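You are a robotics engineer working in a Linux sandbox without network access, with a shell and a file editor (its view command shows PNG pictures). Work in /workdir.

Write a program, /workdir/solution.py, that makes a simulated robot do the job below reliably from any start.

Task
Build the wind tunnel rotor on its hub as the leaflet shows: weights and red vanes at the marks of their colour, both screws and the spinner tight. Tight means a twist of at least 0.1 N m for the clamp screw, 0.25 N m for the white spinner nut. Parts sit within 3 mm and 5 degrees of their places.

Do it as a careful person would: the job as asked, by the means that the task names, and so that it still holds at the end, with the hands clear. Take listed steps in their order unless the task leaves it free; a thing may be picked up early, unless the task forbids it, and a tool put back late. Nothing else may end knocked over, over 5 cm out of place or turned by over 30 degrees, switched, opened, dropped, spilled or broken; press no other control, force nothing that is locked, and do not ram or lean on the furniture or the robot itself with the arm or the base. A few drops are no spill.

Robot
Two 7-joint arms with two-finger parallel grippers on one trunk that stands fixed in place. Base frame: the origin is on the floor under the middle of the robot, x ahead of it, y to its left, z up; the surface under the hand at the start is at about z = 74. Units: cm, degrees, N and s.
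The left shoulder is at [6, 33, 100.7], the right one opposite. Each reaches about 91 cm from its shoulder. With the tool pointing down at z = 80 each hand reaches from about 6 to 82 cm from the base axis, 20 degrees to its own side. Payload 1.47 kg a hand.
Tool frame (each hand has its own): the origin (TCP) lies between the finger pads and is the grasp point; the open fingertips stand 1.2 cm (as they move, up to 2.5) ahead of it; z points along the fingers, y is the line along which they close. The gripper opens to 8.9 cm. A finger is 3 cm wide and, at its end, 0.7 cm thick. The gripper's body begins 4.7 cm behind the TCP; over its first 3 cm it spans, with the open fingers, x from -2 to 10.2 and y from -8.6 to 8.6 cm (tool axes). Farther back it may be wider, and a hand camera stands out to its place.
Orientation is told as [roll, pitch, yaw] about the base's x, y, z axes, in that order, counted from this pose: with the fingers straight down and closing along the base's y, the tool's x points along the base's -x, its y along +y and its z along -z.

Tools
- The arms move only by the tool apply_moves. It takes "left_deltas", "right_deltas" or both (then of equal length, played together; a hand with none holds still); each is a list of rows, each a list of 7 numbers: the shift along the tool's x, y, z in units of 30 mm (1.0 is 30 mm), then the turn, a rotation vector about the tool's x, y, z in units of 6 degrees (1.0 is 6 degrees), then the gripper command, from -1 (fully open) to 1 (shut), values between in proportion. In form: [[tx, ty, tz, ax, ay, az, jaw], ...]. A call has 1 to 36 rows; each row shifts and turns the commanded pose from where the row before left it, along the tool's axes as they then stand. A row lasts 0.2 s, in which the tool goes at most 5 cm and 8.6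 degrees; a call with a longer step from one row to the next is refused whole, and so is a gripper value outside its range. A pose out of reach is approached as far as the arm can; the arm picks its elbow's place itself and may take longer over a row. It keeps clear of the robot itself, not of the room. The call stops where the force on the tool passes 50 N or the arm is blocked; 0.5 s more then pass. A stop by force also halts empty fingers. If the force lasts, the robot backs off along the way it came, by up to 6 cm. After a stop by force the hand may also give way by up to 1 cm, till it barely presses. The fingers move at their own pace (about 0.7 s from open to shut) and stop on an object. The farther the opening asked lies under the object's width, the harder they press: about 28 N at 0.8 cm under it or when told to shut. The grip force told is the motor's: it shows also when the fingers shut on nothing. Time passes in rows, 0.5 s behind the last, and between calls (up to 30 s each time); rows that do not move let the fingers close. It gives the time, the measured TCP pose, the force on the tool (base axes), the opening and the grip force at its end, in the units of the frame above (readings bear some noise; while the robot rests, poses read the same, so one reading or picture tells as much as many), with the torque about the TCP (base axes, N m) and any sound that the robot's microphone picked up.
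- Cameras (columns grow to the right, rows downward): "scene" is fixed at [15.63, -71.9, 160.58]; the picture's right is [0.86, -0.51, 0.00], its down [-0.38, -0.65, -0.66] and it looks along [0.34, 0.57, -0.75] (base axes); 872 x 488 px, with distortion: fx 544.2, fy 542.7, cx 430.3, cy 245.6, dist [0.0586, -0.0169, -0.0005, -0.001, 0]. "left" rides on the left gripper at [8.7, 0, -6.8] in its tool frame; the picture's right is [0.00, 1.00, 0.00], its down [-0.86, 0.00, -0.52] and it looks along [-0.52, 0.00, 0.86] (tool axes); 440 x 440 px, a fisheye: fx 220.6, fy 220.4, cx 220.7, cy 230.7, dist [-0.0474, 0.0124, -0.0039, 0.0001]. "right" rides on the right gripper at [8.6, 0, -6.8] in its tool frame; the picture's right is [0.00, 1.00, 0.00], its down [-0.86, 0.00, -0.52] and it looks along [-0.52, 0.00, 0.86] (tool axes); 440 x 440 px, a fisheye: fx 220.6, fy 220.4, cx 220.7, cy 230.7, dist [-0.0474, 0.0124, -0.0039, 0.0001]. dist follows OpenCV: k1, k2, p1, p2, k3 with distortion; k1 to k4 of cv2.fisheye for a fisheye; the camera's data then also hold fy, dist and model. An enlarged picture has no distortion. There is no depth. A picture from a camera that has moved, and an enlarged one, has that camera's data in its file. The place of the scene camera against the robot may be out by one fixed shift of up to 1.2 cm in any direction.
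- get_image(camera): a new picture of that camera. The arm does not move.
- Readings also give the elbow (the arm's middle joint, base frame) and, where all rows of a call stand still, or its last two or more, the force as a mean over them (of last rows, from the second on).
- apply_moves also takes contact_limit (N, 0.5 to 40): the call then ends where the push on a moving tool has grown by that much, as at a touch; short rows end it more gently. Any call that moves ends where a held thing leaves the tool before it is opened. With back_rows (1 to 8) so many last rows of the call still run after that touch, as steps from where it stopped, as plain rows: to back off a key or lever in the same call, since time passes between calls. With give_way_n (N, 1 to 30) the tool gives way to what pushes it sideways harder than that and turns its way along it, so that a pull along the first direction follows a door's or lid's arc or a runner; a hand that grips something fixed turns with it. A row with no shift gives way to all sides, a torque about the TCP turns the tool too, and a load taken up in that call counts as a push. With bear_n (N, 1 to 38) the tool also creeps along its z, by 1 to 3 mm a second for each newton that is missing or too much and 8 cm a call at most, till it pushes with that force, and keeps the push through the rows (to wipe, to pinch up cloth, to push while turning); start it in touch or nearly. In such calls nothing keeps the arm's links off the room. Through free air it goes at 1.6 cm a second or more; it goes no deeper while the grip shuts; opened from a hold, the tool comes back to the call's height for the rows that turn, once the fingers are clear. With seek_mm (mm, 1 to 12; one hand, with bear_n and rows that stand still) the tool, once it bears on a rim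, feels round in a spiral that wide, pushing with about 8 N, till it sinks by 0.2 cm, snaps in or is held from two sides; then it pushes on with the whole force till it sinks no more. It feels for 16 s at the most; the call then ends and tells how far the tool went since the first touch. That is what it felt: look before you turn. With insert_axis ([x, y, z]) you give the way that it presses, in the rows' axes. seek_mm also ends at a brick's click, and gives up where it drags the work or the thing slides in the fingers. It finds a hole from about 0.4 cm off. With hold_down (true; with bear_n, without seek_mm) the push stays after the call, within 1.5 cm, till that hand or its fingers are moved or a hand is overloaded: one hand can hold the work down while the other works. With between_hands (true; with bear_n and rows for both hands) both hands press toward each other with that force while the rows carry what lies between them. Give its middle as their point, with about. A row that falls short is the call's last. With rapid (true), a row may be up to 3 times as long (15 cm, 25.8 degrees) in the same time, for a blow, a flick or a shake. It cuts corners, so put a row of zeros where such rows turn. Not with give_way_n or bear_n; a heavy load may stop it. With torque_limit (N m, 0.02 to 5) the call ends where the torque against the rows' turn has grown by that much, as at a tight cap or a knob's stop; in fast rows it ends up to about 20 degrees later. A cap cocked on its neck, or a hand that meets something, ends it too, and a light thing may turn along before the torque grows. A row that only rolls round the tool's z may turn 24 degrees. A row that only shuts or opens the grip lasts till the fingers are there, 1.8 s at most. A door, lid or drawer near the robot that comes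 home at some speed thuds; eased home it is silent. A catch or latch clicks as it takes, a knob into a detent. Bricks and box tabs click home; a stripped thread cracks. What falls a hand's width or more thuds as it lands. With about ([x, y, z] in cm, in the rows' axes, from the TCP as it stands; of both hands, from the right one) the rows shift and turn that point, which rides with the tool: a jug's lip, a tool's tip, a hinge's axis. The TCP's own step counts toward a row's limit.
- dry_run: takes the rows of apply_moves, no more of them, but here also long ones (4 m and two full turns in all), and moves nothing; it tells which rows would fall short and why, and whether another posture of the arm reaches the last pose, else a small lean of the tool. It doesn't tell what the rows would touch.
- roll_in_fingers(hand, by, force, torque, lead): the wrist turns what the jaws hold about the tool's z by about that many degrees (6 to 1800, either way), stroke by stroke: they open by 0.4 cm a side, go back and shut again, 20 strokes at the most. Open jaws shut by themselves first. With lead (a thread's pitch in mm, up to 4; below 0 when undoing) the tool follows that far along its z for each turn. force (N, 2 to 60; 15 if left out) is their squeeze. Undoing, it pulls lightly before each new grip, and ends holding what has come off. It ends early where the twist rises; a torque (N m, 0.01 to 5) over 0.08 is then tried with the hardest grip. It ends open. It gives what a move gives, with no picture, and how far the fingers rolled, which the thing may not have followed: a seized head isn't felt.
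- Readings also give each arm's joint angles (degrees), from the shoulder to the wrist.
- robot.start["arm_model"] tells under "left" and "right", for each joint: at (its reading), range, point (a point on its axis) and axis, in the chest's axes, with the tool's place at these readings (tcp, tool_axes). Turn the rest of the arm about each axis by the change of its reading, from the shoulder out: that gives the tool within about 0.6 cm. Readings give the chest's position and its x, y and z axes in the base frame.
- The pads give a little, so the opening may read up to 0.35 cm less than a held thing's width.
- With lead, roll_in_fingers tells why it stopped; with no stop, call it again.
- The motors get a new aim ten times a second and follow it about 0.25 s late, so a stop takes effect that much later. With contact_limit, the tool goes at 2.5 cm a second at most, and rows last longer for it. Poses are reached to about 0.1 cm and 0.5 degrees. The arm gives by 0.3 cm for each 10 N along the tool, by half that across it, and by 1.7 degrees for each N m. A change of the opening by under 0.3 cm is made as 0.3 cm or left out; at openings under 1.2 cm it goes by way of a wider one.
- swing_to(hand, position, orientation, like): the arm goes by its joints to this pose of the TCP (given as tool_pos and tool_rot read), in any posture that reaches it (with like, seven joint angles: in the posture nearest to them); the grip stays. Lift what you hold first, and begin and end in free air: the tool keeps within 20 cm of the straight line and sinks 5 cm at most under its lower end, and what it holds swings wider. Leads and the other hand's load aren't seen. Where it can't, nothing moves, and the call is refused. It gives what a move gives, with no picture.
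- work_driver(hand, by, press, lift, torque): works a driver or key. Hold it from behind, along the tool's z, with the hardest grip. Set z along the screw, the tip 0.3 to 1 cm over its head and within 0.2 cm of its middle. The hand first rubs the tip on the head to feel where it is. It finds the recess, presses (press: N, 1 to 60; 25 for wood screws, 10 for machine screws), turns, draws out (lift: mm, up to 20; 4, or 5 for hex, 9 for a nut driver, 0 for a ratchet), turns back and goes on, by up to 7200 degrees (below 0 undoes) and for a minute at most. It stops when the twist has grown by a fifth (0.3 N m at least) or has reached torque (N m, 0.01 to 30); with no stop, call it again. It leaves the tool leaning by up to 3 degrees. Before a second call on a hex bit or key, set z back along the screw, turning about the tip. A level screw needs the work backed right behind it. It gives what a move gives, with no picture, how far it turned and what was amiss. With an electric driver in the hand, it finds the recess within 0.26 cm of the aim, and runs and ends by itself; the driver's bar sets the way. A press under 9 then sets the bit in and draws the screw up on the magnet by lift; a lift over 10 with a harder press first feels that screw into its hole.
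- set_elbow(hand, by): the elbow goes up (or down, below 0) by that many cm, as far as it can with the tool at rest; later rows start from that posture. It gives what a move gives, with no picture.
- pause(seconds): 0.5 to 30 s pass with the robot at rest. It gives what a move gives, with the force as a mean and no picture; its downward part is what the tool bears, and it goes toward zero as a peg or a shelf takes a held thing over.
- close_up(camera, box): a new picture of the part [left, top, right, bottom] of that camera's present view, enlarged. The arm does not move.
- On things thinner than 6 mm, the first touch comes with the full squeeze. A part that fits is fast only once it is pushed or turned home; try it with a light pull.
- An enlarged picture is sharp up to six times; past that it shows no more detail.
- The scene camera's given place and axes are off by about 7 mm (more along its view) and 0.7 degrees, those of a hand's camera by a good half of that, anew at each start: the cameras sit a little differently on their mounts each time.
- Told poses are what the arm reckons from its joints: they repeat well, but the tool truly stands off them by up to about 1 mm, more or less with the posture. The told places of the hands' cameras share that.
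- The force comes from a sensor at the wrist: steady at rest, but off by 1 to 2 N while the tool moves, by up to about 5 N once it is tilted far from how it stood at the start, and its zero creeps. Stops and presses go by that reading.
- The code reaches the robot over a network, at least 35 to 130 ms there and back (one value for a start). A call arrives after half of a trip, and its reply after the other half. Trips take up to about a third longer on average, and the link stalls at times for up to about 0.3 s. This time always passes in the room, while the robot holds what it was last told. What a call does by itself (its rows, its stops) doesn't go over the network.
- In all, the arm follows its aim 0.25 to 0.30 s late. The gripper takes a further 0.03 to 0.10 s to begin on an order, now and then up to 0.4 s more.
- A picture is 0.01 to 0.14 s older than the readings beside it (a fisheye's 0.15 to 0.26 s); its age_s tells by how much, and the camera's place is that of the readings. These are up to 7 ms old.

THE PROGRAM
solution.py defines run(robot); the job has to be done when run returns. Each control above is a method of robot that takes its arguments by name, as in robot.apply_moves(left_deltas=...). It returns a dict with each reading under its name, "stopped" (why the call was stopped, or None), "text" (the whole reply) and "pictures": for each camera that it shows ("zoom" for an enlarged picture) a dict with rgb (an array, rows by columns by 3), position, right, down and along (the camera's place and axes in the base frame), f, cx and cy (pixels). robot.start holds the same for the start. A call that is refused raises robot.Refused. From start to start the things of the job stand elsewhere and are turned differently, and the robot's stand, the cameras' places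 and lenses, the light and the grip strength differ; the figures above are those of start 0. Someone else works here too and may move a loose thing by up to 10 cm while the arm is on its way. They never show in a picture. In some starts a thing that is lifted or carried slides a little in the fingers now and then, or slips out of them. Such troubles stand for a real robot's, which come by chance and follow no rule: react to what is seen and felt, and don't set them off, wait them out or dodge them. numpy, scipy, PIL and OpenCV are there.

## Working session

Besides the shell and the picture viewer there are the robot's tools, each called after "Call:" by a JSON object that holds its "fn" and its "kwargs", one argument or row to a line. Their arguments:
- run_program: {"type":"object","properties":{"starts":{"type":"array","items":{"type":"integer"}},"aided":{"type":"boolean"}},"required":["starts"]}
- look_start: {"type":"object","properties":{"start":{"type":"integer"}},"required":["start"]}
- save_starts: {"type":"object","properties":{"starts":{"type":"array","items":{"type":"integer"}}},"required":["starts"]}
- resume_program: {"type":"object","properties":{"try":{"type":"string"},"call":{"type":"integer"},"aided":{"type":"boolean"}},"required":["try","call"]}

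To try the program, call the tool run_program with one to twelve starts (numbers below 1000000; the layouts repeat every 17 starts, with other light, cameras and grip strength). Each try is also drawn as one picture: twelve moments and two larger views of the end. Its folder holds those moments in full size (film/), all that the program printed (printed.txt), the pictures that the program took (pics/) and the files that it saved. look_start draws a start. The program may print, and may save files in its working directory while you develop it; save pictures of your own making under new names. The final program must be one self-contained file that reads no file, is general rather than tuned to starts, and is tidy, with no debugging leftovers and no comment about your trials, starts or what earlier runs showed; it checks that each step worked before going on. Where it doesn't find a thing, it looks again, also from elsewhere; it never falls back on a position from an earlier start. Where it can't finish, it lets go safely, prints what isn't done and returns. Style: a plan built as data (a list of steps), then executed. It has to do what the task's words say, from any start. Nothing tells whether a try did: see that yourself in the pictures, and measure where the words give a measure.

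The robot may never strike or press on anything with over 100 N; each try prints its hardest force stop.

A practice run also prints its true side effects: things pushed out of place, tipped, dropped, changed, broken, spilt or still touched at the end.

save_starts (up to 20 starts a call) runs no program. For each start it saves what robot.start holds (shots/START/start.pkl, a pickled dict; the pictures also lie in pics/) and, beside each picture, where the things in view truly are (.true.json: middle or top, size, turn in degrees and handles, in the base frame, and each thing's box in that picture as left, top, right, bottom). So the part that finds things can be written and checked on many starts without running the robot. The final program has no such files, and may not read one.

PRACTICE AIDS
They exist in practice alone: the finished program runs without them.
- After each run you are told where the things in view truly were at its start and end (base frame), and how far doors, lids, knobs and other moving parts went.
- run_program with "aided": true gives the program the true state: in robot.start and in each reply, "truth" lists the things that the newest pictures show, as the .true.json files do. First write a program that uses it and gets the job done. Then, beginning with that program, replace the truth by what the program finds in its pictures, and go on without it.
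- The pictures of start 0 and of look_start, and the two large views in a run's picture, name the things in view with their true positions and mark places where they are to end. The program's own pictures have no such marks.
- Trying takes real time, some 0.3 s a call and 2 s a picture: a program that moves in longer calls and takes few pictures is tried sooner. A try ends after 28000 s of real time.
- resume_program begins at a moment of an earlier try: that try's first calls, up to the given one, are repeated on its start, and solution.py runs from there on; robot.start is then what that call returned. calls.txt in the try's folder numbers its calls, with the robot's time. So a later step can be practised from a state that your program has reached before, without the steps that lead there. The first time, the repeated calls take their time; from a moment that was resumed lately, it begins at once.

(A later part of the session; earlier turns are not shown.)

```bash
cd /workdir; cat src/45_grips.py src/50_cell.py
```

```text
# ------------------------------------------------------------------- grips

PAD = 1.55      # half a finger's width
SQUARE = (0, 90, 180, 270)


@dataclass(eq=False)
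class Grip:
    tool: np.ndarray    # the tool's pose in the part's frame
    width: float        # what the fingers close on
    play: float         # how much wider they come down
    cost: float         # how much less this grip is liked than the best
    loose: bool = False     # whether the part may turn as the fingers close


def pinch(tips, along, closing, width, play=1.0, cost=0.0, pitches=(0,), senses=(1, -1)):
    """The grips, either way round, with the fingertips at this point.

    A pitched grip has the lower corner of each fingertip at the same depth.
    """
    grips = []
    for sense, pitch in itertools.product(senses, pitches):
        y, z = sense * unit(closing), unit(along)
        corner = PAD * np.sign(pitch)
        tool = (pose(tips, np.column_stack([np.cross(y, z), y, z])) @ shift(x=-corner * (1 - abs(pitch) / 45))
                @ turn(y=pitch) @ shift(corner, 0, -tip_of(width)))
        grips.append(Grip(tool, width, play, cost + abs(pitch) / 10))
    return grips


def from_above(height, width, play, spins=(0,), pitches=(0, -20, 20, -40, 40), aside=0.0):
    """Grips down to this height, with the part so far from the middle of the pads."""
    return [grip for spin in spins for off in {aside, -aside}
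            for grip in pinch(height * EZ + ray(spin + 90, off), -EZ, ray(spin), width, play, 0, pitches, (1,))]


def from_the_side(edge, beyond, width, roll=0):
    """Grips on a lying round part that leave it free above this edge."""
    side = shift(z=edge) @ turn(y=roll)
    return pinch(put(side, (beyond, 0, -PAD)), side[:3, 0], EY, width, 1.0)


def vane_side_grips():
    """Grips on a vane that lies on either side: by its tenon, across its root and by its blade."""
    grips = []
    for side in (1, -1):
        for edge, roll in ((0.4, 55), (0.4, 35), (0.4, 15), (0.4, 0), (0.7, -15), (1.0, -15), (0.95, -30), (1.4, -45)):
            corner = shift(0, 0.25 * side, -edge) @ turn(x=side * roll)
            grips += pinch(put(corner, (0, 0, -PAD)), side * corner[:3, 1], EX, 1.8, 1.0, edge ** 2)
        for roll in (0, -15):
            root = shift(-0.1, 0.15 * side, -0.2) @ turn(x=side * roll)
            grips += pinch(root[:3, 3], side * root[:3, 1], root[:3, 2], 3.2, 1.2, 0.8 - roll / 8, (0, -20, 20, -35, 35))
        for x in (5.5, 7.3, 9.0):
            cut = shift(x, 0, 0.7) @ turn(x=blade_twist(x))
            grips += pinch(cut[:3, 3], side * cut[:3, 1], cut[:3, 2], 0.5, 1.0, x / 5, (0, -25, 25))
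    return grips


def driver_side_grips():
    """Slanted grips on the top of the driver, and grips from the side that leave its top free."""
    low = [grip for a in SQUARE for grip in pinch(ray(a, 1.6) + 13.5 * EZ, ray(a), ray(a + 90), 4.2, 1.8, 1)]
    return low + from_above(17.6, 4.2, 1.8, SQUARE, (-20, 20, -35, 35, -50, 50))


# The grips by which a part is fitted, and others by which it can be lifted or handed over.
UPRIGHT, SLANTED = (0,), (-20, 20, -40, 40)
WEIGHT_GRIPS = (from_above(1.9, 1.4, 1.2, aside=0.4), from_the_side(1.3, 0.5, 1.4))
VANE_GRIPS = (pinch(0.3 * EZ, -EZ, EY, 1.8, 0.9, 0, (0, -20, 20), (-1,))
              + pinch(0.3 * EZ, -EZ, EY, 1.8, 0.9, 0.7, (0, -20, 20), (1,)), vane_side_grips())
GRIPS = {
    BLUE_WEIGHT: WEIGHT_GRIPS,
    BRASS_WEIGHT: WEIGHT_GRIPS,
    DOWEL: (from_above(3.15, 1.2, 1.2), from_the_side(2.5, 0.42, 1.2)),
    RED_VANE: VANE_GRIPS,
    BLACK_VANE: VANE_GRIPS,
    CLAMP: (from_above(0.65, 3.8, 1.2, range(0, 180, 30)), []),
    CLAMP_SCREW: (from_above(SHANK - 0.1, 1.08, 1.0, aside=0.35),
                  from_the_side(SHANK - 0.3, 0.42, 0.58, 15) + from_the_side(SHANK + 1.4, 0.65, 1.08, 15)),
    YELLOW: (from_above(0.35, 5.35, 1.4), []),
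    GREEN: (from_above(0.3, 5.35, 1.4), []),
    NUT: (from_above(0.3, 5.35, 1.4, pitches=UPRIGHT), from_above(0.3, 5.35, 1.4, pitches=SLANTED)),
    DRIVER: (from_above(16.4, 4.2, 1.8, SQUARE, UPRIGHT), driver_side_grips()),
}


def loosely(frame, depth, width, play, spins=(0,)):
    """Loose grips at all slants. They come along the frame's x to this depth, and close along its y or spun from it."""
    return [replace(grip, loose=True) for spin in spins for grip in pinch(
        put(frame, depth * EX), frame[:3, 0], (frame @ turn(x=spin))[:3, 1], width, play, 1.5, (0, *STEEP, 25, -25))]


def vane_spare_grips():
    """Grips that meet a vane's faces askew: on its block from either end, across its root and on its blade."""
    grips = []
    for roll in (0, -20, 20):
        grips += loosely(shift(z=0.7) @ turn(x=roll) @ turn(y=90), 0.5, 1.8, 1.0 + abs(roll) / 30)
        grips += loosely(shift(z=0.4) @ turn(x=roll) @ turn(y=-90), 0.5, 1.8, 1.0 + abs(roll) / 30)
    for side in (1, -1):
        lying = turn(z=90 * side) @ turn(x=90)
        grips += loosely(shift(-0.1, 0, -0.2) @ turn(x=-15 * side) @ lying, 0.5, 3.2, 1.2)
        for x, roll in itertools.product((4.6, 7.6), (-45, -22, 22, 45)):
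            frame = shift(x, 0, 0.7) @ turn(x=blade_twist(x)) @ shift(y=-0.8 * side) @ turn(x=roll) @ lying
            grips += loosely(frame, 0.8, 0.5, 1.0 + abs(roll) / 30)
    return grips


# Further grips, good enough to move a part out of a tight spot.
STEEP = (-50, 50, -64, 64)
SPARE_GRIPS = {
    **{kind: from_above(0.9, width, 1.2, pitches=STEEP) + loosely(shift(z=length / 2), 0.45, width, 1.0)
       + loosely(shift(z=length / 2), 0.45, length, 1.0, (90,))
       for kind, width, length in ((BLUE_WEIGHT, 1.4, 2.8), (BRASS_WEIGHT, 1.4, 2.8), (DOWEL, 1.2, 4.4))},
    **dict.fromkeys((RED_VANE, BLACK_VANE), vane_spare_grips()),
    **dict.fromkeys((YELLOW, GREEN, NUT), from_above(0.15, 5.35, 1.0, pitches=(0, -30, 30, *STEEP))),
    CLAMP: from_above(0.5, 3.8, 1.2, range(0, 180, 30), STEEP),
    CLAMP_SCREW: loosely(shift(z=1.0) @ turn(y=15), 0.5, 1.3, 1.2, range(0, 180, 30)),
    DRIVER: [],
}


# ----------------------------------------------------------- the workplace

AREA = ((15, -105), (105, 85))      # the corners of all that the arms can see
LOWEST_WAY = BENCH + 9              # the tool crosses the bench no lower than this

Way = namedtuple("Way", "spare path")


def slant(azimuth, elevation):
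    return ray(azimuth, math.cos(math.radians(elevation))) + math.sin(math.radians(elevation)) * EZ


class Workplace:
    """The two arms, what they know of the bench, and their ways across it."""

    def __init__(self, robot):
        self.arms = [Arm(robot, "left"), Arm(robot, "right")]
        self.things = []
        self.survey = None
        self.hub, self.blue_holes = None, []
        self.rounds = 0

    def other(self, arm):
        return self.arms[arm is self.arms[0]]

    def loose(self, kind):
        return [t for t in self.things if t.kind is kind and not t.fitted]

    def obstacles(self, *but):
        """All that stands on the bench or is fitted, but for the things named."""
        return [t for t in self.things if t not in but and all(t is not arm.load for arm in self.arms)]

    def elbow_room(self, arm, goals, most=1.0):
        """How far the arm's forearm keeps from all things at these poses; below 0 if one is out of reach."""
        postures = []
        for goal in goals:
            postures.append(arm.posture(goal))
            if postures[-1] is None:
                return -1.0
        return clearance(self.obstacles(), FOREARM.skin, map(arm.chain.forearm, postures), most)

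    # Travel.

    def forearm_spare(self, arm, path):
        """By how much the forearm keeps clear on this path; below 0 if it comes too near or falls short."""
        things, postures = self.obstacles() + self.other(arm).bulk, list(arm.chain.track(arm.joints, [arm.aim, *path]))
        poses = [arm.chain.forearm(q) for q in postures]
        short = max(gap(arm.chain.forward(q)[0], where)[0] for q, where in zip(postures[1:], path))
        room = clearance(things, FOREARM.skin, poses) - clearance(things, FOREARM.skin, poses[:1], 0.8)
        return min(room, -short / (1 + short)) + 0.3

    def ways(self, arm, goal):
        """Ways to a pose, the lowest first, each with the room that the hand has to spare on it."""
        points, things = arm.skin, self.obstacles() + self.other(arm).bulk
        at_ends = 0.8 * clearance(things, points, [arm.aim, goal], 2.5) - 0.05
        far, angle = gap(arm.aim, goal)
        step = 1.6 if arm.load else 3.0

        def spare(path, need=min(at_ends, 0.1)):
            return clearance(things, points, path, need, need - 2) - need

        def drawn_back(where):
            """Back along the fingers, or else away from the hub, till there is nothing overhead."""
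            backs = [where @ shift(z=-back) for back in (0, 3, 6, 9, 12)]
            if arm.load:
                away = heading(put(where @ inv(arm.grip.tool), arm.load.kind.middle) - self.hub[:3, 3])
                backs += [moved(where, ray(away + aside, back)) for back in (2, 4, 7, 10) for aside in (0, -45, 45)]
            return next((b for b in backs if spare(through([where, b, moved(b, 11 * EZ)], 1.0)) >= 0), where)

        def raised(where, height):
            where = at_height(where, max(height, where[2, 3]))
            for _ in range(8 if where[2, 3] == height else 0):
                if norm(put(where, (0, 0, -25)) - arm.chain.shoulder) < 60 or arm.chain.solve(where) is not None:
                    break
                where = moved(where, ray(arm.bearing(where[:3, 3]), -2))
            return where

        def has_room(where):
            way = min(norm((where - end)[:2, 3]) + gap(where, end)[1] / 6 for end in (out, back))
            return spare([where], min(2.0, at_ends + 0.2 * way)) >= 0

        def lowered(across):
            """The same crossing, high only where it has to be."""
            levels = [next((z for z in np.arange(LOWEST_WAY, where[2, 3]) if has_room(at_height(where, z))), where[2, 3])
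                      for where in across]
            levels = ndimage.maximum_filter([out[2, 3], *levels[1:-1], back[2, 3]], 3)
            levels = np.minimum(np.maximum.accumulate(levels), np.maximum.accumulate(levels[::-1])[::-1])
            rows = np.arange(len(levels))
            return [at_height(where, max(levels - 1.4 * abs(rows - row))) for row, where in enumerate(across)]

        direct = arm.glide(arm.aim, goal, step)
        yield Way(spare([arm.aim, *direct], at_ends if far < 9 and angle < 20 else 2.0), direct)
        out, back = drawn_back(arm.aim), drawn_back(goal)
        for height in (LOWEST_WAY, 86, 89, 92, 96, 100, 105, 110, 116, 122):
            across = [raised(out, height), *arm.glide(raised(out, height), raised(back, height), step)]
            room = spare(across, 2.0)
            low = lowered(across) if arm.load and room >= 0 else []
            for middle in ([low] if low and all(map(has_room, low)) else []) + [across]:
                rise, sink = through([arm.aim, out, middle[0]], step), through([middle[-1], back, goal], step)
                yield Way(min(room, spare(rise + sink)), rise + middle + middle[-1:] + sink)

    def best_way(self, arm, goal):
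        """The first way to a pose that is clear, or else the one that comes nearest to it."""
        best = Way(-np.inf, [])
        for spare, path in self.ways(arm, goal):
            if spare > best.spare:
                best = max(best, Way(min(spare, self.forearm_spare(arm, path)), path), key=lambda way: way.spare)
            if best.spare >= 0:
                break
        return best

    def cross(self, arm, way, within):
        trace("no clear way", way.spare) if way.spare < 0 else None
        if way.spare < -1:
            raise Trouble(f"there is no clear way for the {arm.name} arm")
        arm.go(way.path, within)

    def travel(self, arm, goal, within=0.3):
        """Goes to a pose, with the other arm out of the way unless it holds something."""
        if not self.other(arm).load:
            self.park(self.other(arm))
        way = self.best_way(arm, goal)
        if way.spare < -0.3 or not arm.load and arm.has_strayed():
            self.park(arm)
            way = self.best_way(arm, goal)
        self.cross(arm, way, within)

    def park(self, arm):
        if gap(arm.aim, arm.home)[0] > 2:
            self.cross(arm, self.best_way(arm, arm.home), 1.0)
            if not arm.load or arm.has_strayed():
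                arm.swing(arm.home)

    def unfold(self):
        """Takes both arms up and apart."""
        for arm in self.arms:
            arm.follow(line(arm.aim, moved(arm.aim, max(arm.home[2, 3] - arm.aim[2, 3], 0) * EZ)))
            arm.follow(line(arm.aim, pose(arm.home[:3, 3], arm.aim[:3, :3])))
            arm.swing(arm.home)

    # Looking.

    def vantage(self, arm, target, toward, distance, screens):
        """A clear pose from which the arm's camera sees the target past the screens, or None."""
        other = self.other(arm)
        points, things = arm.skin, self.obstacles() + (other.bulk if other.load else [])
        clear = (where for where in arm.viewpoints(target, toward, distance)[:900]
                 if not any(thing.hides(target[None], put(where, arm.camera[:3, 3])) for thing in screens)
                 and clearance(things, points, [where], 2.5, 2.5) >= 2.5 and self.elbow_room(arm, [where], 3) >= 3)
        return next((where for where in itertools.islice(clear, 12)
                     if not other.load or self.best_way(arm, where).spare >= 0), None)

    def look(self, arm, target, toward, distance, border, screens=()):
        """Goes and takes a picture; the list is empty if there is no place to take it from."""
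        arm.opening = arm.opening if arm.load else FULL_OPENING
        where = self.vantage(arm, np.asarray(target, float), toward, distance, screens)
        if where is None:
            return []
        self.travel(arm, where, 0.5)
        arm.follow([arm.aim])
        return [arm.close_up(target, border)]

    def look_round(self, place, distance, border):
        """Pictures of a place from above and from two sides, by the nearer arm."""
        arm = min(self.arms, key=lambda a: norm(place - a.chain.shoulder) + 100 * bool(a.load))
        return [view for aside, elevation in ((-90, 58), (0, 90), (90, 58)) for view in
                self.look(arm, place, slant(arm.bearing(place) + aside, elevation), distance, border, self.obstacles())]

    def scan(self, xs, ys, distance, border):
        """Pictures from above a grid of places, each taken by the arm on its side."""
        views = {arm: [] for arm in self.arms}
        for column, y in enumerate(ys):
            arm = self.arms[int(y < 0)]
            for x in xs[::1 if column % 2 else -1]:
                views[arm] += self.look(arm, (x, y, BENCH), EZ, distance, border)
        return views

    def calibrate(self, arm, guess):
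        """Finds the hub's pose for this arm, and with it how the arm's camera sits."""
        centre, bearing = guess[:3, 3], arm.bearing(guess[:3, 3])
        views = []
        for azimuth, elevation in ((-110, 38), (-60, 68), (0, 45), (60, 68), (110, 38)):
            views += self.look(arm, centre, slant(bearing + azimuth, elevation), 26, 9.5)
        where, _ = fit(views, HUB_MARKS, guess, (2, 2, 0.05, 0, 0, 5), 0.4, 2.0, arm=arm)
        where[2, 3] = guess[2, 3]
        where, share = fit(views, HUB_MARKS, where, (1, 1, 0.05, 0, 0, 2), 0.2, 0,
                           [Thing(HUB, moved(where, -0.3 * EZ))], arm=arm)
        trace("calibrated", arm.name, where[:3, 3], round(yaw_of(where), 1), round(share, 2), arm.fix[:3, 3], len(views))
        if share < 0.6:
            raise Trouble("the hub's marks are not clear")
        arm.hub = where
        return views

    def find_hub(self, overviews, others):
        score, guess = max((spot_hub(overview) for overview in overviews), key=lambda found: found[0])
        trace("hub", round(score, 2))
        if score < 0.003:
            raise Lost("the hub is not to be seen")
        self.things = [Thing(HUB, guess), *others]
        for arm in self.arms[::-1]:
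            views = self.calibrate(arm, guess)
        blue = [presence(views, "blue", placed(arm.hub, [circle(1.2) + p])) for p in HUB_RINGS]
        self.blue_holes = list(np.argsort(blue)[2:])
        self.hub = self.things[0].where = arm.hub
        self.things[0].fitted = True

    def stand_at(self, place):
        """Looks for the driver's stand under this place."""
        arm = self.arms[int(place[1] < 0)]
        views = [view for side in (-90, 90)
                 for view in self.look(arm, place, slant(arm.bearing(place) + side, 75), 36, 13)]
        tried = []
        for _, top in Survey(views, place[:2] - 20, place[:2] + 20).matches(DRIVER, shift(z=BENCH) @ IN_STAND, 1):
            for spin in range(0, 180, 30):
                guess = top @ turn(z=spin) @ inv(IN_STAND)
                tried.append(Thing(STAND_KIND, *fit(views, STAND_KIND.features, guess, (1, 1, 0, 0, 0, 15), 0.8, 1.2)))
        stand = max(tried, key=lambda t: t.quality, default=None)
        note(views, STAND_KIND, stand.where) if stand else None
        trace("stand", place, stand and stand.quality)
        return stand if stand and stand.quality > 0.35 else None

    def find_driver(self, overview):
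        """The driver's stand and the driver in it."""
        height = BENCH + 16
        orange = cv2.GaussianBlur(overview.plan("orange", height)[0], (0, 0), 8)
        places = (place for _, place in itertools.islice(overview.peaks(orange, height, 15), 3))
        stand = next(filter(None, map(self.stand_at, places)), None)
        return [stand, Thing(DRIVER, stand.where @ IN_STAND)] if stand else []

    def take_stock(self):
        """Looks over the whole bench, each time from other places, and finds all that is not fitted."""
        self.rounds += 1
        offset = 6.0 * (self.rounds % 3 - 1)
        near, far = (self.scan([x + offset], np.arange(40, -66, -26.0)[::way], 56, 42) for x, way in ((56, -1), (80, 1)))
        wide = {arm: near[arm] + far[arm] for arm in self.arms}
        known = [t for t in self.things if t.fitted]
        for arm in self.arms if not known else ():
            arm.balance[:] = white_balance(near[arm])
        overview = Survey(sum(wide.values(), []), *AREA).find_bench()
        tools = self.loose(STAND_KIND) + self.loose(DRIVER) if known and self.loose(DRIVER) else []
        if not known:
            tall = self.find_driver(overview) + spot(overview, LEAFLET, 1, [])
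            self.find_hub([Survey(views, *AREA) for views in near.values()], tall)
            for arm in self.arms:
                for view in wide[arm]:
                    view.correct(arm.fix)
            overview = Survey(overview.views, *AREA).find_bench()
        known = [t for t in self.things if t.fitted] + (tools or self.find_driver(overview))
        known += spot(overview, LEAFLET, 1, [])
        ys = known[0].middle[1] + offset + np.arange(57, -58, -19.0)
        views = sum(self.scan(np.array([38, 57, 76]) - offset / 2, ys, 42, 20).values(), [])
        self.survey = Survey(views, *AREA, known).find_bench()
        for kind, count in STOCK:
            missing = count - sum(t.kind is kind for t in known)
            known += spot(self.survey, kind, missing, known) if missing else []
        self.things = known
        trace("stock", " ".join(f"{t.kind.name[:5]}:{t.quality:.2f}" for t in known if not t.fitted))

    def examine(self, kind, place, seats=()):
        """Looks closely at a place. Returns the thing of this kind that is there, if any."""
        views = self.look_round(place, 15 + 1.7 * kind.radius, kind.radius + 2.5)
        if len(views) < 2:
            return None
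        half, known = kind.radius + 6, self.obstacles()
        survey = Survey(views, place[:2] - half, place[:2] + half, [t for t in known if t.kind is not HUB])
        maybe = in_holders(survey, kind, known, seats) + lying_about(survey, kind, known)
        if max([t.quality for t in maybe], default=0) < 0.75:
            maybe += lying_about(survey, kind, known, propped=True) + on_ledges(views, kind, known)
        best = max(maybe, key=lambda t: t.quality, default=None)
        trace("examined", kind.name, place, *((best.middle - place, tilt_of(best.where), best.quality) if best else ()))
        note(views, kind, best.where) if best else None
        return Thing(kind, best.where, best.quality, True) if best and best.quality > 0.35 else None

    def reckon_falls(self):
        """Takes what was lost in mid-air to have fallen straight down."""
        for thing in (t for t in self.obstacles() if not t.sure and not t.fitted):
            while clearance(self.obstacles(thing), thing.kind.skin, [thing.where]) > 0.3:
                thing.where = moved(thing.where, -0.3 * EZ)

    def make_sure(self, thing, *seats):
        """Finds a thing again: at its place, in a seat right under it or near by. Forgets it if it is not there."""
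        self.things.remove(thing)
        kind, place = thing.kind, thing.middle
        above = [place - put(seat, kind.middle) for seat in seats]
        found = self.examine(kind, place, [s for s, d in zip(seats, above) if norm(d[:2]) < 2 and d[2] > -0.3])
        if not found:
            views = self.look_round(place, 36, 18)
            nearby = spot(Survey(views, place[:2] - 22, place[:2] + 22, self.obstacles()), kind, 2,
                          self.obstacles()) if views else []
            found = next(filter(None, (self.examine(kind, t.middle) for t in nearby)), None)
        self.things += [found] if found else []
        return found
```

```bash
cd /workdir; cat src/55_routes.py src/60_handling.py
```

```text
# ------------------------------------------------------------------ routes

HOVER = 7.5         # from how far back a hand looks at what it is about to take
RELEASE = 0.6       # how far the fingers open to let go

# A stance is an arm with its grip on a thing that is at the pose where. A route is a list of
# legs, each a pair of stances of one arm; between two legs the thing is handed over.
Stance = namedtuple("Stance", "cost arm grip where")


class Planner(Workplace):
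    """Works out by which arms and grips a thing gets to its place."""

    def __init__(self, robot):
        super().__init__(robot)
        self.failures = Counter()       # how often each (arm, grip) has failed in the present step

    def stance(self, arm, thing, where, grip, limit=np.inf):
        """The best of the like ways to hold a thing at this pose, if one costs less than the limit."""
        things, best, taking = self.obstacles(thing), None, where is thing.where
        points = hand(round(grip.width + (grip.play if taking else min(grip.play, RELEASE)), 1)).skin
        at_work = thing.kind is DRIVER and gap(where, self.hub)[0] < 8
        likes, headroom = (ROUND, 3.5) if at_work else (thing.kind.alike, HOVER)
        bearing = arm.bearing(put(where, thing.kind.middle))

        def awkwardness(same):
            tool = same @ grip.tool
            return (grip.cost + 1.5 * self.failures[arm, grip] + tilt_of(tool, -EZ) / 40
                    + abs(wrap(heading(tool[:3, 1]) - bearing - 90)) / 250)
        for same in sorted((where @ like for like in likes), key=awkwardness):
            tool, cost = same @ grip.tool, awkwardness(same)
            if cost >= limit or tilt_of(tool, -EZ) > 95 or not arm.chain.may_reach(tool):
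                continue
            way_in = [tool @ shift(z=-d) for d in (0.15, 1.5, 3, 5, HOVER)]
            if clearance(things, points, way_in, 0.2, 0.15, BENCH - 0.05) < 0.15:
                continue
            eye, tips = put(tool, arm.camera[:3, 3] - HOVER * EZ), put(tool, [(0, 0, 1.5)])
            cost += 1.5 * any(t.hides(tips, eye)[0] for t in things)
            cost += 3 * (0.8 - clearance(things, points, [tool @ shift(z=-d) for d in (0, 3)], 0.8, floor=0))
            poses = [tool] + [moved(tool, headroom * up) for up in (-tool[:3, 2], EZ)]
            room = self.elbow_room(arm, poses, 5) if cost < limit else -1
            if room > 0.5:
                q = arm.posture(tool)
                cost += (max(abs(q[6]) - 130, 0) / 30 + max(abs(q[3] - 90) - 60, 0) / 20
                         + (5 - room) * (0.3 if abs(q[5]) > 20 else 1.0))
                if cost < limit:
                    best, limit = Stance(cost, arm, grip, same), cost
        return best

    def stances(self, thing, where, grips):
        """All the ways to hold a thing at this pose, the best first."""
        found = (self.stance(arm, thing, where, grip) for arm in self.arms for grip in grips)
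        return sorted(filter(None, found), key=lambda s: s.cost)

    def is_handy(self, thing, *more):
        """Whether there is an easy way to take this thing up, even with more things about."""
        self.things += more
        fitted = [t for t in self.obstacles(thing) if t.fitted or t in more]
        handy = clearance(fitted, thing.kind.skin, [moved(thing.where, d * EZ) for d in range(3, 12)]) > 0.5 and any(
            self.stance(arm, thing, thing.where, grip, 3.5)
            for grip in sum(GRIPS[thing.kind], []) if grip.cost <= 1 for arm in self.arms)
        self.things = [t for t in self.things if t not in more]
        return handy

    def neighbours(self, thing, within):
        """The loose parts within this distance of a thing, the nearest first."""
        near = {t: clearance([t], thing.kind.skin, [thing.where], within, floor=0)
                for t in self.obstacles(thing) if SPARE_GRIPS.get(t.kind) and not t.fitted}
        return [t for t in sorted(near, key=near.get) if near[t] < within]

    def route(self, thing, seat):
        """The best way to get a thing from where it lies to its seat, or None."""
        fitting, others = GRIPS[thing.kind]
        best, limit = None, np.inf
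        for grip, arm in itertools.product(sorted(fitting, key=lambda g: g.cost), self.arms):
            start = self.stance(arm, thing, thing.where, grip, limit - grip.cost)
            end = start and self.stance(arm, thing, seat, grip, limit - start.cost)
            if end:
                best, limit = [(start, end)], start.cost + end.cost
        return best or self.relay(thing, self.stances(thing, thing.where, others), seat, fitting)

    def relay(self, thing, starts, seat, grips):
        """A route from one of these stances on which the thing changes hands once or twice, or None."""
        pairs = itertools.product(starts, self.stances(thing, seat, grips) if starts else [])
        for start, end in sorted(pairs, key=lambda p: p[0].cost + p[1].cost + 5 * (p[0].arm is p[1].arm)):
            helper = self.other(start.arm)
            if end.arm is helper:
                meeting = self.meeting(thing, start.arm, start.grip, end.grip)
                if meeting:
                    return [(start, meeting[0]), (meeting[1], end)]
                continue
            for grip in sorted(GRIPS[thing.kind][1], key=lambda g: g.cost + 1.5 * self.failures[helper, g]):
                back = pairings(thing.kind, start.grip, grip) and self.meeting(thing, helper, grip, end.grip)
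                forth = back and self.meeting(thing, start.arm, start.grip, grip)
                if forth:
                    return [(start, forth[0]), (forth[1], back[0]), (back[1], end)]
        return None

    def meeting(self, thing, giver, held, wanted):
        """The stances of both arms in which one can take a thing from the other, or None."""
        taker, things = self.other(giver), self.obstacles(thing)

        def is_clear(stance):
            tools = [stance.where @ stance.grip.tool @ shift(z=-d) for d in (0, HOVER)]
            points = hand(round(stance.grip.width + stance.grip.play, 1)).skin
            return clearance(things, points, tools, 2.5, 2.5) >= 2.5 and self.elbow_room(stance.arm, tools, 3) >= 3
        for like in pairings(thing.kind, held, wanted):
            a, b = held.tool[:3, 2], (like @ wanted.tool)[:3, 2]
            up, left = -unit(a + b), unit(b - a) * giver.side
            level = pose(r=np.array([np.cross(left, up), left, up])) @ pose(-put(held.tool, (0, 0, 2)))
            for height, place, lean, yaw in itertools.product(
                    (9, 14, 22), self.free_places(thing, (44, 0), 4.0, 3), (0, 20), (0, -25, 25)):
                where = pose(place + height * EZ) @ turn(z=yaw) @ turn(y=-lean) @ level
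                both = Stance(0, giver, held, where), Stance(0, taker, wanted, where @ like)
                if clearance(things, thing.kind.skin, [where], 2.5) >= 2.5 and all(map(is_clear, both)):
                    return both
        return None

    def free_places(self, thing, near, room, most, apart=8.0):
        """Places on the bare bench with so much room round them, those near this point first."""
        survey = self.survey
        bare = cv2.morphologyEx(survey.bare, cv2.MORPH_CLOSE, np.ones((45, 45))) & survey.bench
        for other in self.obstacles(thing):
            cv2.fillConvexPoly(bare, cv2.convexHull(survey.cells(other.corners)), 0)
        rows, columns = np.nonzero(cv2.distanceTransform(bare, cv2.DIST_L2, 5)[::4, ::4] * survey.CELL > room)
        spots, places = np.c_[survey.low + 4 * survey.CELL * np.c_[columns, rows], np.full(len(rows), BENCH)], []
        while len(spots) and len(places) < most:
            places.append(spots[np.linalg.norm(spots[:, :2] - near, axis=1).argmin()])
            spots = spots[np.linalg.norm(spots - places[-1], axis=1) > apart]
        return places

    def lay_downs(self, thing, arm, grip, near):
        """The stances in which an arm with this grip can set a thing down, clear of where the blades will be."""
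        kind, hub = thing.kind, self.hub[:3, 3]
        rest = max(kind.rests, key=lambda r: r[2, :3] @ thing.where[2, :3])
        if kind.round and tilt_of(thing.where) > 45:
            rest = kind.rests[-1]
        for place in self.free_places(thing, near, kind.radius + 2.5, 30, 6.0):
            if norm((place - hub)[:2]) > SWEEP + kind.radius + 2:
                turned = [turn(z=yaw) @ rest for yaw in range(0, 360, 360 if tilt_of(rest) < 1 else 45)]
                found = (self.stance(arm, thing, moved(r, (place - put(r, kind.middle)) * (1, 1, 0)), grip)
                         for r in turned)
                yield from sorted(filter(None, found), key=lambda s: s.cost)[:2]

    def detour(self, thing, seat=None):
        """A route to a handy place on the bench, one with a route to the seat if that is given, or None."""
        was, grips = thing.where, sum(GRIPS[thing.kind], SPARE_GRIPS[thing.kind])
        for start in self.stances(thing, was, grips)[:4]:
            for end in itertools.islice(self.lay_downs(thing, start.arm, start.grip, (45, 0)), 24):
                thing.where = end.where
                onward = self.is_handy(thing, Thing(ROTOR, self.hub)) and (seat is None or self.route(thing, seat))
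                thing.where = was
                if onward:
                    return [(start, end)]
        return None


@functools.lru_cache(maxsize=None)
def pairings(kind, held, wanted):
    """The like turns of a thing at which a second hand has room beside the one that holds it."""
    taking = hand(round(wanted.width + wanted.play, 1)).skin
    giving = [Thing(hand(round(held.width + extra, 1)), held.tool) for extra in (0, RELEASE)]
    likes = [like for like in (ROUND[::6] if kind.round else kind.alike) if clearance(
        giving, taking, [like @ wanted.tool @ shift(z=-d) for d in (0, 3, HOVER)], floor=-np.inf) > 0.1]
    return sorted(likes, key=lambda like: round(abs((like @ wanted.tool)[:3, 1] @ held.tool[:3, 1]), 1))


# ---------------------------------------------------------------- handling

# depth: from how far above its seat a part may meet something. entered: within what height of
# its seat it is surely in its last guide.
Fitting = namedtuple("Fitting", "depth entered")
FITTINGS = {BLUE_WEIGHT: Fitting(1.6, 1.25), BRASS_WEIGHT: Fitting(1.6, 1.25), DOWEL: Fitting(1.6, 1.5),
            RED_VANE: Fitting(1.8, 1.4), BLACK_VANE: Fitting(1.8, 1.4), CLAMP: Fitting(6.5, 1.0),
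            CLAMP_SCREW: Fitting(0.5, 0.25), YELLOW: Fitting(4.4, 2.4), GREEN: Fitting(2.6, 0.7),
            NUT: Fitting(0.4, 0.2), DRIVER: Fitting(6.5, 5.0)}
PECKS = [ray(first + 60 * k, radius) for first, radius in ((0, 0.16), (30, 0.3)) for k in range(6)]


class Handler(Planner):
    """Takes things up, carries them and puts them in or down."""

    def sight(self, arm, thing):
        """Where the arm's camera shows a thing to lie, or None if it is not at its place."""
        view = arm.close_up(thing.corners, 1.5)
        where, share = fit([view], thing.kind.features, thing.where, (0.5, 0.5, 0, 0, 0, 4), 0.25, 0.7,
                           self.obstacles(thing))
        far, angle = gap(where, thing.where)
        trace("sight", thing.kind.name, (where - thing.where)[:2, 3], angle, share)
        note([view], thing.kind, where)
        return where if share > 0.35 and far < 0.7 and angle < 8 else None

    def reach_for(self, arm, thing, grip):
        """From where it hovers, brings the open fingers round a thing; for a very low one, onto the bench."""
        goal = thing.where @ grip.tool
        if self.forearm_spare(arm, line(arm.aim, goal)) < -0.4:
            raise Trouble(f"the {arm.name} forearm has no room on the way to the {thing.kind.name}")
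        beyond = 0.4 if put(goal, (0, 0, tip_of(grip.width)))[2] < BENCH + 0.12 else 0.0
        short = arm.feel(goal @ shift(z=beyond), step=0.5, via=goal @ shift(z=1.5 - HOVER)) - beyond
        trace("reach", short, (inv(goal) @ arm.pose)[:3, 3])
        if short > 0.35:
            thing.sure = False
            raise Trouble(f"the fingers met something on their way to the {thing.kind.name}")

    def close_on(self, arm, thing, grip):
        before = arm.pose
        arm.open(0)
        trace("width", arm.width, grip.width)
        under, over = (0.6 * grip.width, grip.play - 0.3) if grip.loose else (0.45, 0.35)
        if not max(0.15, grip.width - under) < arm.width < grip.width + over:
            thing.sure = False
            raise Trouble(f"the fingers closed to {arm.width:.1f} cm, which is not the {thing.kind.name}'s width")
        off = (inv(thing.where @ grip.tool) @ before)[:3, 3]
        arm.load, arm.grip = thing, replace(grip, tool=grip.tool @ shift(off[0], 0, off[2]))

    def take(self, thing, stance):
        """Grips a thing and lifts it clear."""
        _, arm, grip, thing.where = stance
        arm.opening = grip.width + grip.play
        for _ in range(2):
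            self.travel(arm, thing.where @ grip.tool @ shift(z=-HOVER))
            where = self.sight(arm, thing)
            if where is None:
                thing.sure = False
                raise Lost(f"the {thing.kind.name} is not where it was")
            thing.where = where
            self.reach_for(arm, thing, grip)
            where = self.sight(arm, thing)
            if where is not None and gap(where, thing.where)[0] < 0.35:
                break
        self.close_on(arm, thing, grip)
        self.lift(arm)

    def lift(self, arm):
        """Draws the load straight up till it is free of whatever it stands in, as far as there is headroom."""
        thing, things = arm.load, self.obstacles()
        heights = np.arange(1.0, 10.0)
        free = [clearance(things, thing.kind.skin, [moved(thing.where, d * EZ)]) >= 0.5 for d in heights]
        rise = next((d for d, here, above in zip(heights, free, free[1:]) if here and above), 8) + 0.5
        roofs = [Thing(Kind("roof", [piece]), np.eye(4)) for other in things for piece in other.pieces
                 if piece[:, 2].min() > thing.corners[:, 2].max()]
        for over, points in ((things, hand(round(arm.width, 1)).skin), (roofs, arm.skin)):
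            least = clearance(over, points, [arm.aim], 0.2, floor=0) - 0.1
            rise = next((d - 0.4 for d in np.arange(0.5, rise, 0.5)
                         if clearance(over, points, [moved(arm.aim, d * EZ)], floor=0) < least), rise)
        if arm.feel(moved(arm.aim, rise * EZ), 25, 0.5) > 0.7:
            self.let_go(arm)
            raise Trouble(f"the {thing.kind.name} does not come free")

    def let_go(self, arm):
        """Opens the fingers a little and draws the hand back."""
        if arm.load and arm.load is not self.other(arm).load:
            arm.load.sure = False
        arm.load = None
        if arm.width > arm.opening + 0.12:
            arm.open(arm.width + RELEASE)
        arm.follow(line(arm.aim, arm.aim @ shift(z=-HOVER), 1.5))
        arm.aim = arm.pose

    def hand_over(self, giving, taking):
        giver, taker = giving.arm, taking.arm
        thing, features = giver.load, giver.load.kind.features
        self.travel(giver, giving.where @ giver.grip.tool)
        taker.opening = taking.grip.width + taking.grip.play
        where = taking.where
        for _ in range(3):
            hover = where @ taking.grip.tool @ shift(z=-HOVER)
            self.travel(taker, hover)
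            views = [arm.close_up(put(where, thing.kind.corners), 1.2) for arm in (taker, giver)]
            fingers = [Thing(Kind("fingers", finger_pieces(giver.width)), giver.pose)]
            where, share = fit(views, features, where, (0.5, 0.15, 0.5, 3, 10, 3), 0.3, 0.8, fingers, giver.pose[:3, :3])
            where, _ = fit(views[:1], features, where, (0.1, 0.1, 0, 0, 0, 0), 0.15, 0, fingers, taker.pose[:3, :3])
            trace("handover", (inv(taking.where) @ where)[:3, 3], rotv(inv(taking.where) @ where), share)
            note(views, thing.kind, where)
            if share < 0.3:
                raise Trouble(f"the {thing.kind.name} is not to be made out in the {giver.name} hand")
            if gap(hover, where @ taking.grip.tool @ shift(z=-HOVER))[0] < 1.5:
                break
        giver.grip, thing.where = replace(giver.grip, tool=inv(where) @ giver.pose), where
        self.reach_for(taker, thing, taking.grip)
        self.close_on(taker, thing, taking.grip)
        self.let_go(giver)

    def carry(self, thing, route):
        """Takes a thing up unless it is held, and hands it on as the route says. Returns the last stance."""
        self.failures.update((start.arm, start.grip) for start, _ in route)
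        trace("route", thing.kind.name, thing.middle, [(s.arm.name, s.grip.width, round(s.cost + e.cost, 1)) for s, e in route])
        if route[0][0].arm.load is not thing:
            self.take(thing, route[0][0])
        for (_, giving), (taking, _) in zip(route, route[1:]):
            self.hand_over(giving, taking)
        return route[-1][1]

    def check_load(self, arm, thorough=False):
        """Sees how the load sits in the fingers. If it has shifted, the other hand's camera looks too."""
        thing, features, things = arm.load, arm.load.kind.features, self.obstacles()
        view = arm.close_up(thing.corners, 1.2)
        guess, axes = view.tool @ inv(arm.grip.tool), view.tool[:3, :3]
        spin = 2 if thing.kind is CLAMP else 0
        where, share = fit([view], features, guess, (0.08, 0.05, 0.1, 0, 0, spin), 0.2, 0.5, things, axes)
        trace("load", (inv(view.tool) @ where - inv(arm.grip.tool))[:3, 3], gap(where, guess)[1], share)
        if thorough or share < 0.45 or gap(where, guess)[0] > 0.18:
            helper, things = self.other(arm), things + arm.bulk[:1]
            side = axes[:, 1] * np.sign(axes[:, 1] @ (helper.chain.shoulder - thing.middle)) - 0.6 * axes[:, 0]
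            target = np.r_[thing.middle[:2], min(thing.middle[2], put(view.tool, (0, 0, 3))[2])]
            views = self.look(helper, target, slant(heading(side), 25), 14 + 1.5 * thing.kind.radius,
                              thing.kind.radius + 2, things)
            self.park(helper)
            where, share = fit([view, *views], features, guess, (1, 0.05, 1, 0, 15, 2 * spin), 0.5, 1.2, things, axes)
            where, _ = fit([view], features, where, (0.1, 0.05, 0, 0, 0, 0), 0.15, 0, things, axes)
            trace("load2", (inv(view.tool) @ where - inv(arm.grip.tool))[:3, 3], gap(where, guess)[1], share, len(views))
            note(views, thing.kind, where)
            if share < 0.3:
                raise Trouble(f"the {thing.kind.name} is not to be made out in the {arm.name} hand")
        note([view], thing.kind, where)
        arm.grip = replace(arm.grip, tool=inv(where) @ view.tool)

    def lower(self, arm, goal):
        """Lowers the load from where it hovers. Tells whether it went in."""
        entered = FITTINGS[arm.load.kind].entered
        left = arm.sink(goal[2, 3])
        trace("insert", arm.load.kind.name, left, arm.read("force"), (arm.pose - goal)[:2, 3])
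        if 0.25 < left < entered:
            left = arm.push(goal[2, 3] + 0.1, 20) - goal[2, 3]
            trace("pushed", left)
        return left < max(0.25, entered - 0.5)

    def grope(self, arm, goal):
        """Brings the load to one place after the other where its hole may be."""
        yield
        if arm.load.kind in (DOWEL, CLAMP_SCREW):
            above = (FITTINGS[arm.load.kind].depth + 0.4) * EZ
            for offset in PECKS:
                arm.move(moved(goal, above + offset), 0.5, 0.08)
                yield
        else:
            for _ in range(2):
                arm.seek(0.35)
                yield

    def insert(self, arm, seat):
        """Puts the load into its seat, and keeps hold of it."""
        kind, depth = arm.load.kind, FITTINGS[arm.load.kind].depth
        for attempt in range(3):
            self.travel(arm, moved(seat, (depth + 2) * EZ) @ arm.grip.tool)
            self.check_load(arm, attempt > 0)
            goal = seat @ arm.grip.tool
            arm.move(moved(goal, (depth + 0.4) * EZ), within=0.06)
            if any(self.lower(arm, goal) for _ in self.grope(arm, goal)):
                return
            self.lift(arm)
        raise Trouble(f"the {kind.name} does not go into its place")

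    def set_down(self, arm, where):
        goal = where @ arm.grip.tool
        self.travel(arm, moved(goal, 4 * EZ))
        if arm.feel(moved(goal, -1.5 * EZ)) > 3.2:
            self.survey.rule_out(arm.load.middle, arm.load.kind.radius + 3)
            raise Trouble(f"the place for the {arm.load.kind.name} is not free")
        self.let_go(arm)

    def put_aside(self, thing, seat=None):
        """Moves a thing to a handy place on the bench. Tells whether there was a way to do so."""
        thing = thing if thing.sure else self.make_sure(thing)
        route = thing and self.detour(thing, seat)
        if route:
            end = self.carry(thing, route)
            self.set_down(end.arm, end.where)
        return bool(route)

    def put_away(self, arm):
        """Frees a hand: the driver goes back into its stand, anything else onto the bench."""
        thing = arm.load
        self.lift(arm)
        if thing.kind is DRIVER:
            seat, start = self.loose(STAND_KIND)[0].where @ IN_STAND, Stance(0, arm, arm.grip, thing.where)
            end = self.stance(arm, thing, seat, arm.grip)
            route = [(start, end)] if end else self.relay(thing, [start], seat, sum(GRIPS[DRIVER], []))
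            if route:
                arm = self.carry(thing, route).arm
                self.insert(arm, seat)
                self.let_go(arm)
                thing.where, thing.sure = seat, True
                return
        end = next(self.lay_downs(thing, arm, arm.grip, thing.middle[:2]), None)
        place = self.free_places(thing, (45, 15 * arm.side), thing.kind.radius + 3, 1)[0]
        self.set_down(arm, end.where if end else thing.kind.settled(moved(thing.where, place - thing.middle)))

    def free_hands(self):
        """Gets both hands empty and clear of everything."""
        self.reckon_falls()
        for arm in sorted(self.arms, key=lambda a: bool(a.load)):
            if arm.load:
                self.put_away(arm)
            elif clearance(self.obstacles() + self.other(arm).bulk, arm.skin, [arm.aim], 1.5) < 1.5:
                self.let_go(arm)

    def give_up_load(self, arm):
        """The last resort: sets the load down by feel, right where it is."""
        if arm.load:
            arm.sink(BENCH)
            self.let_go(arm)
```

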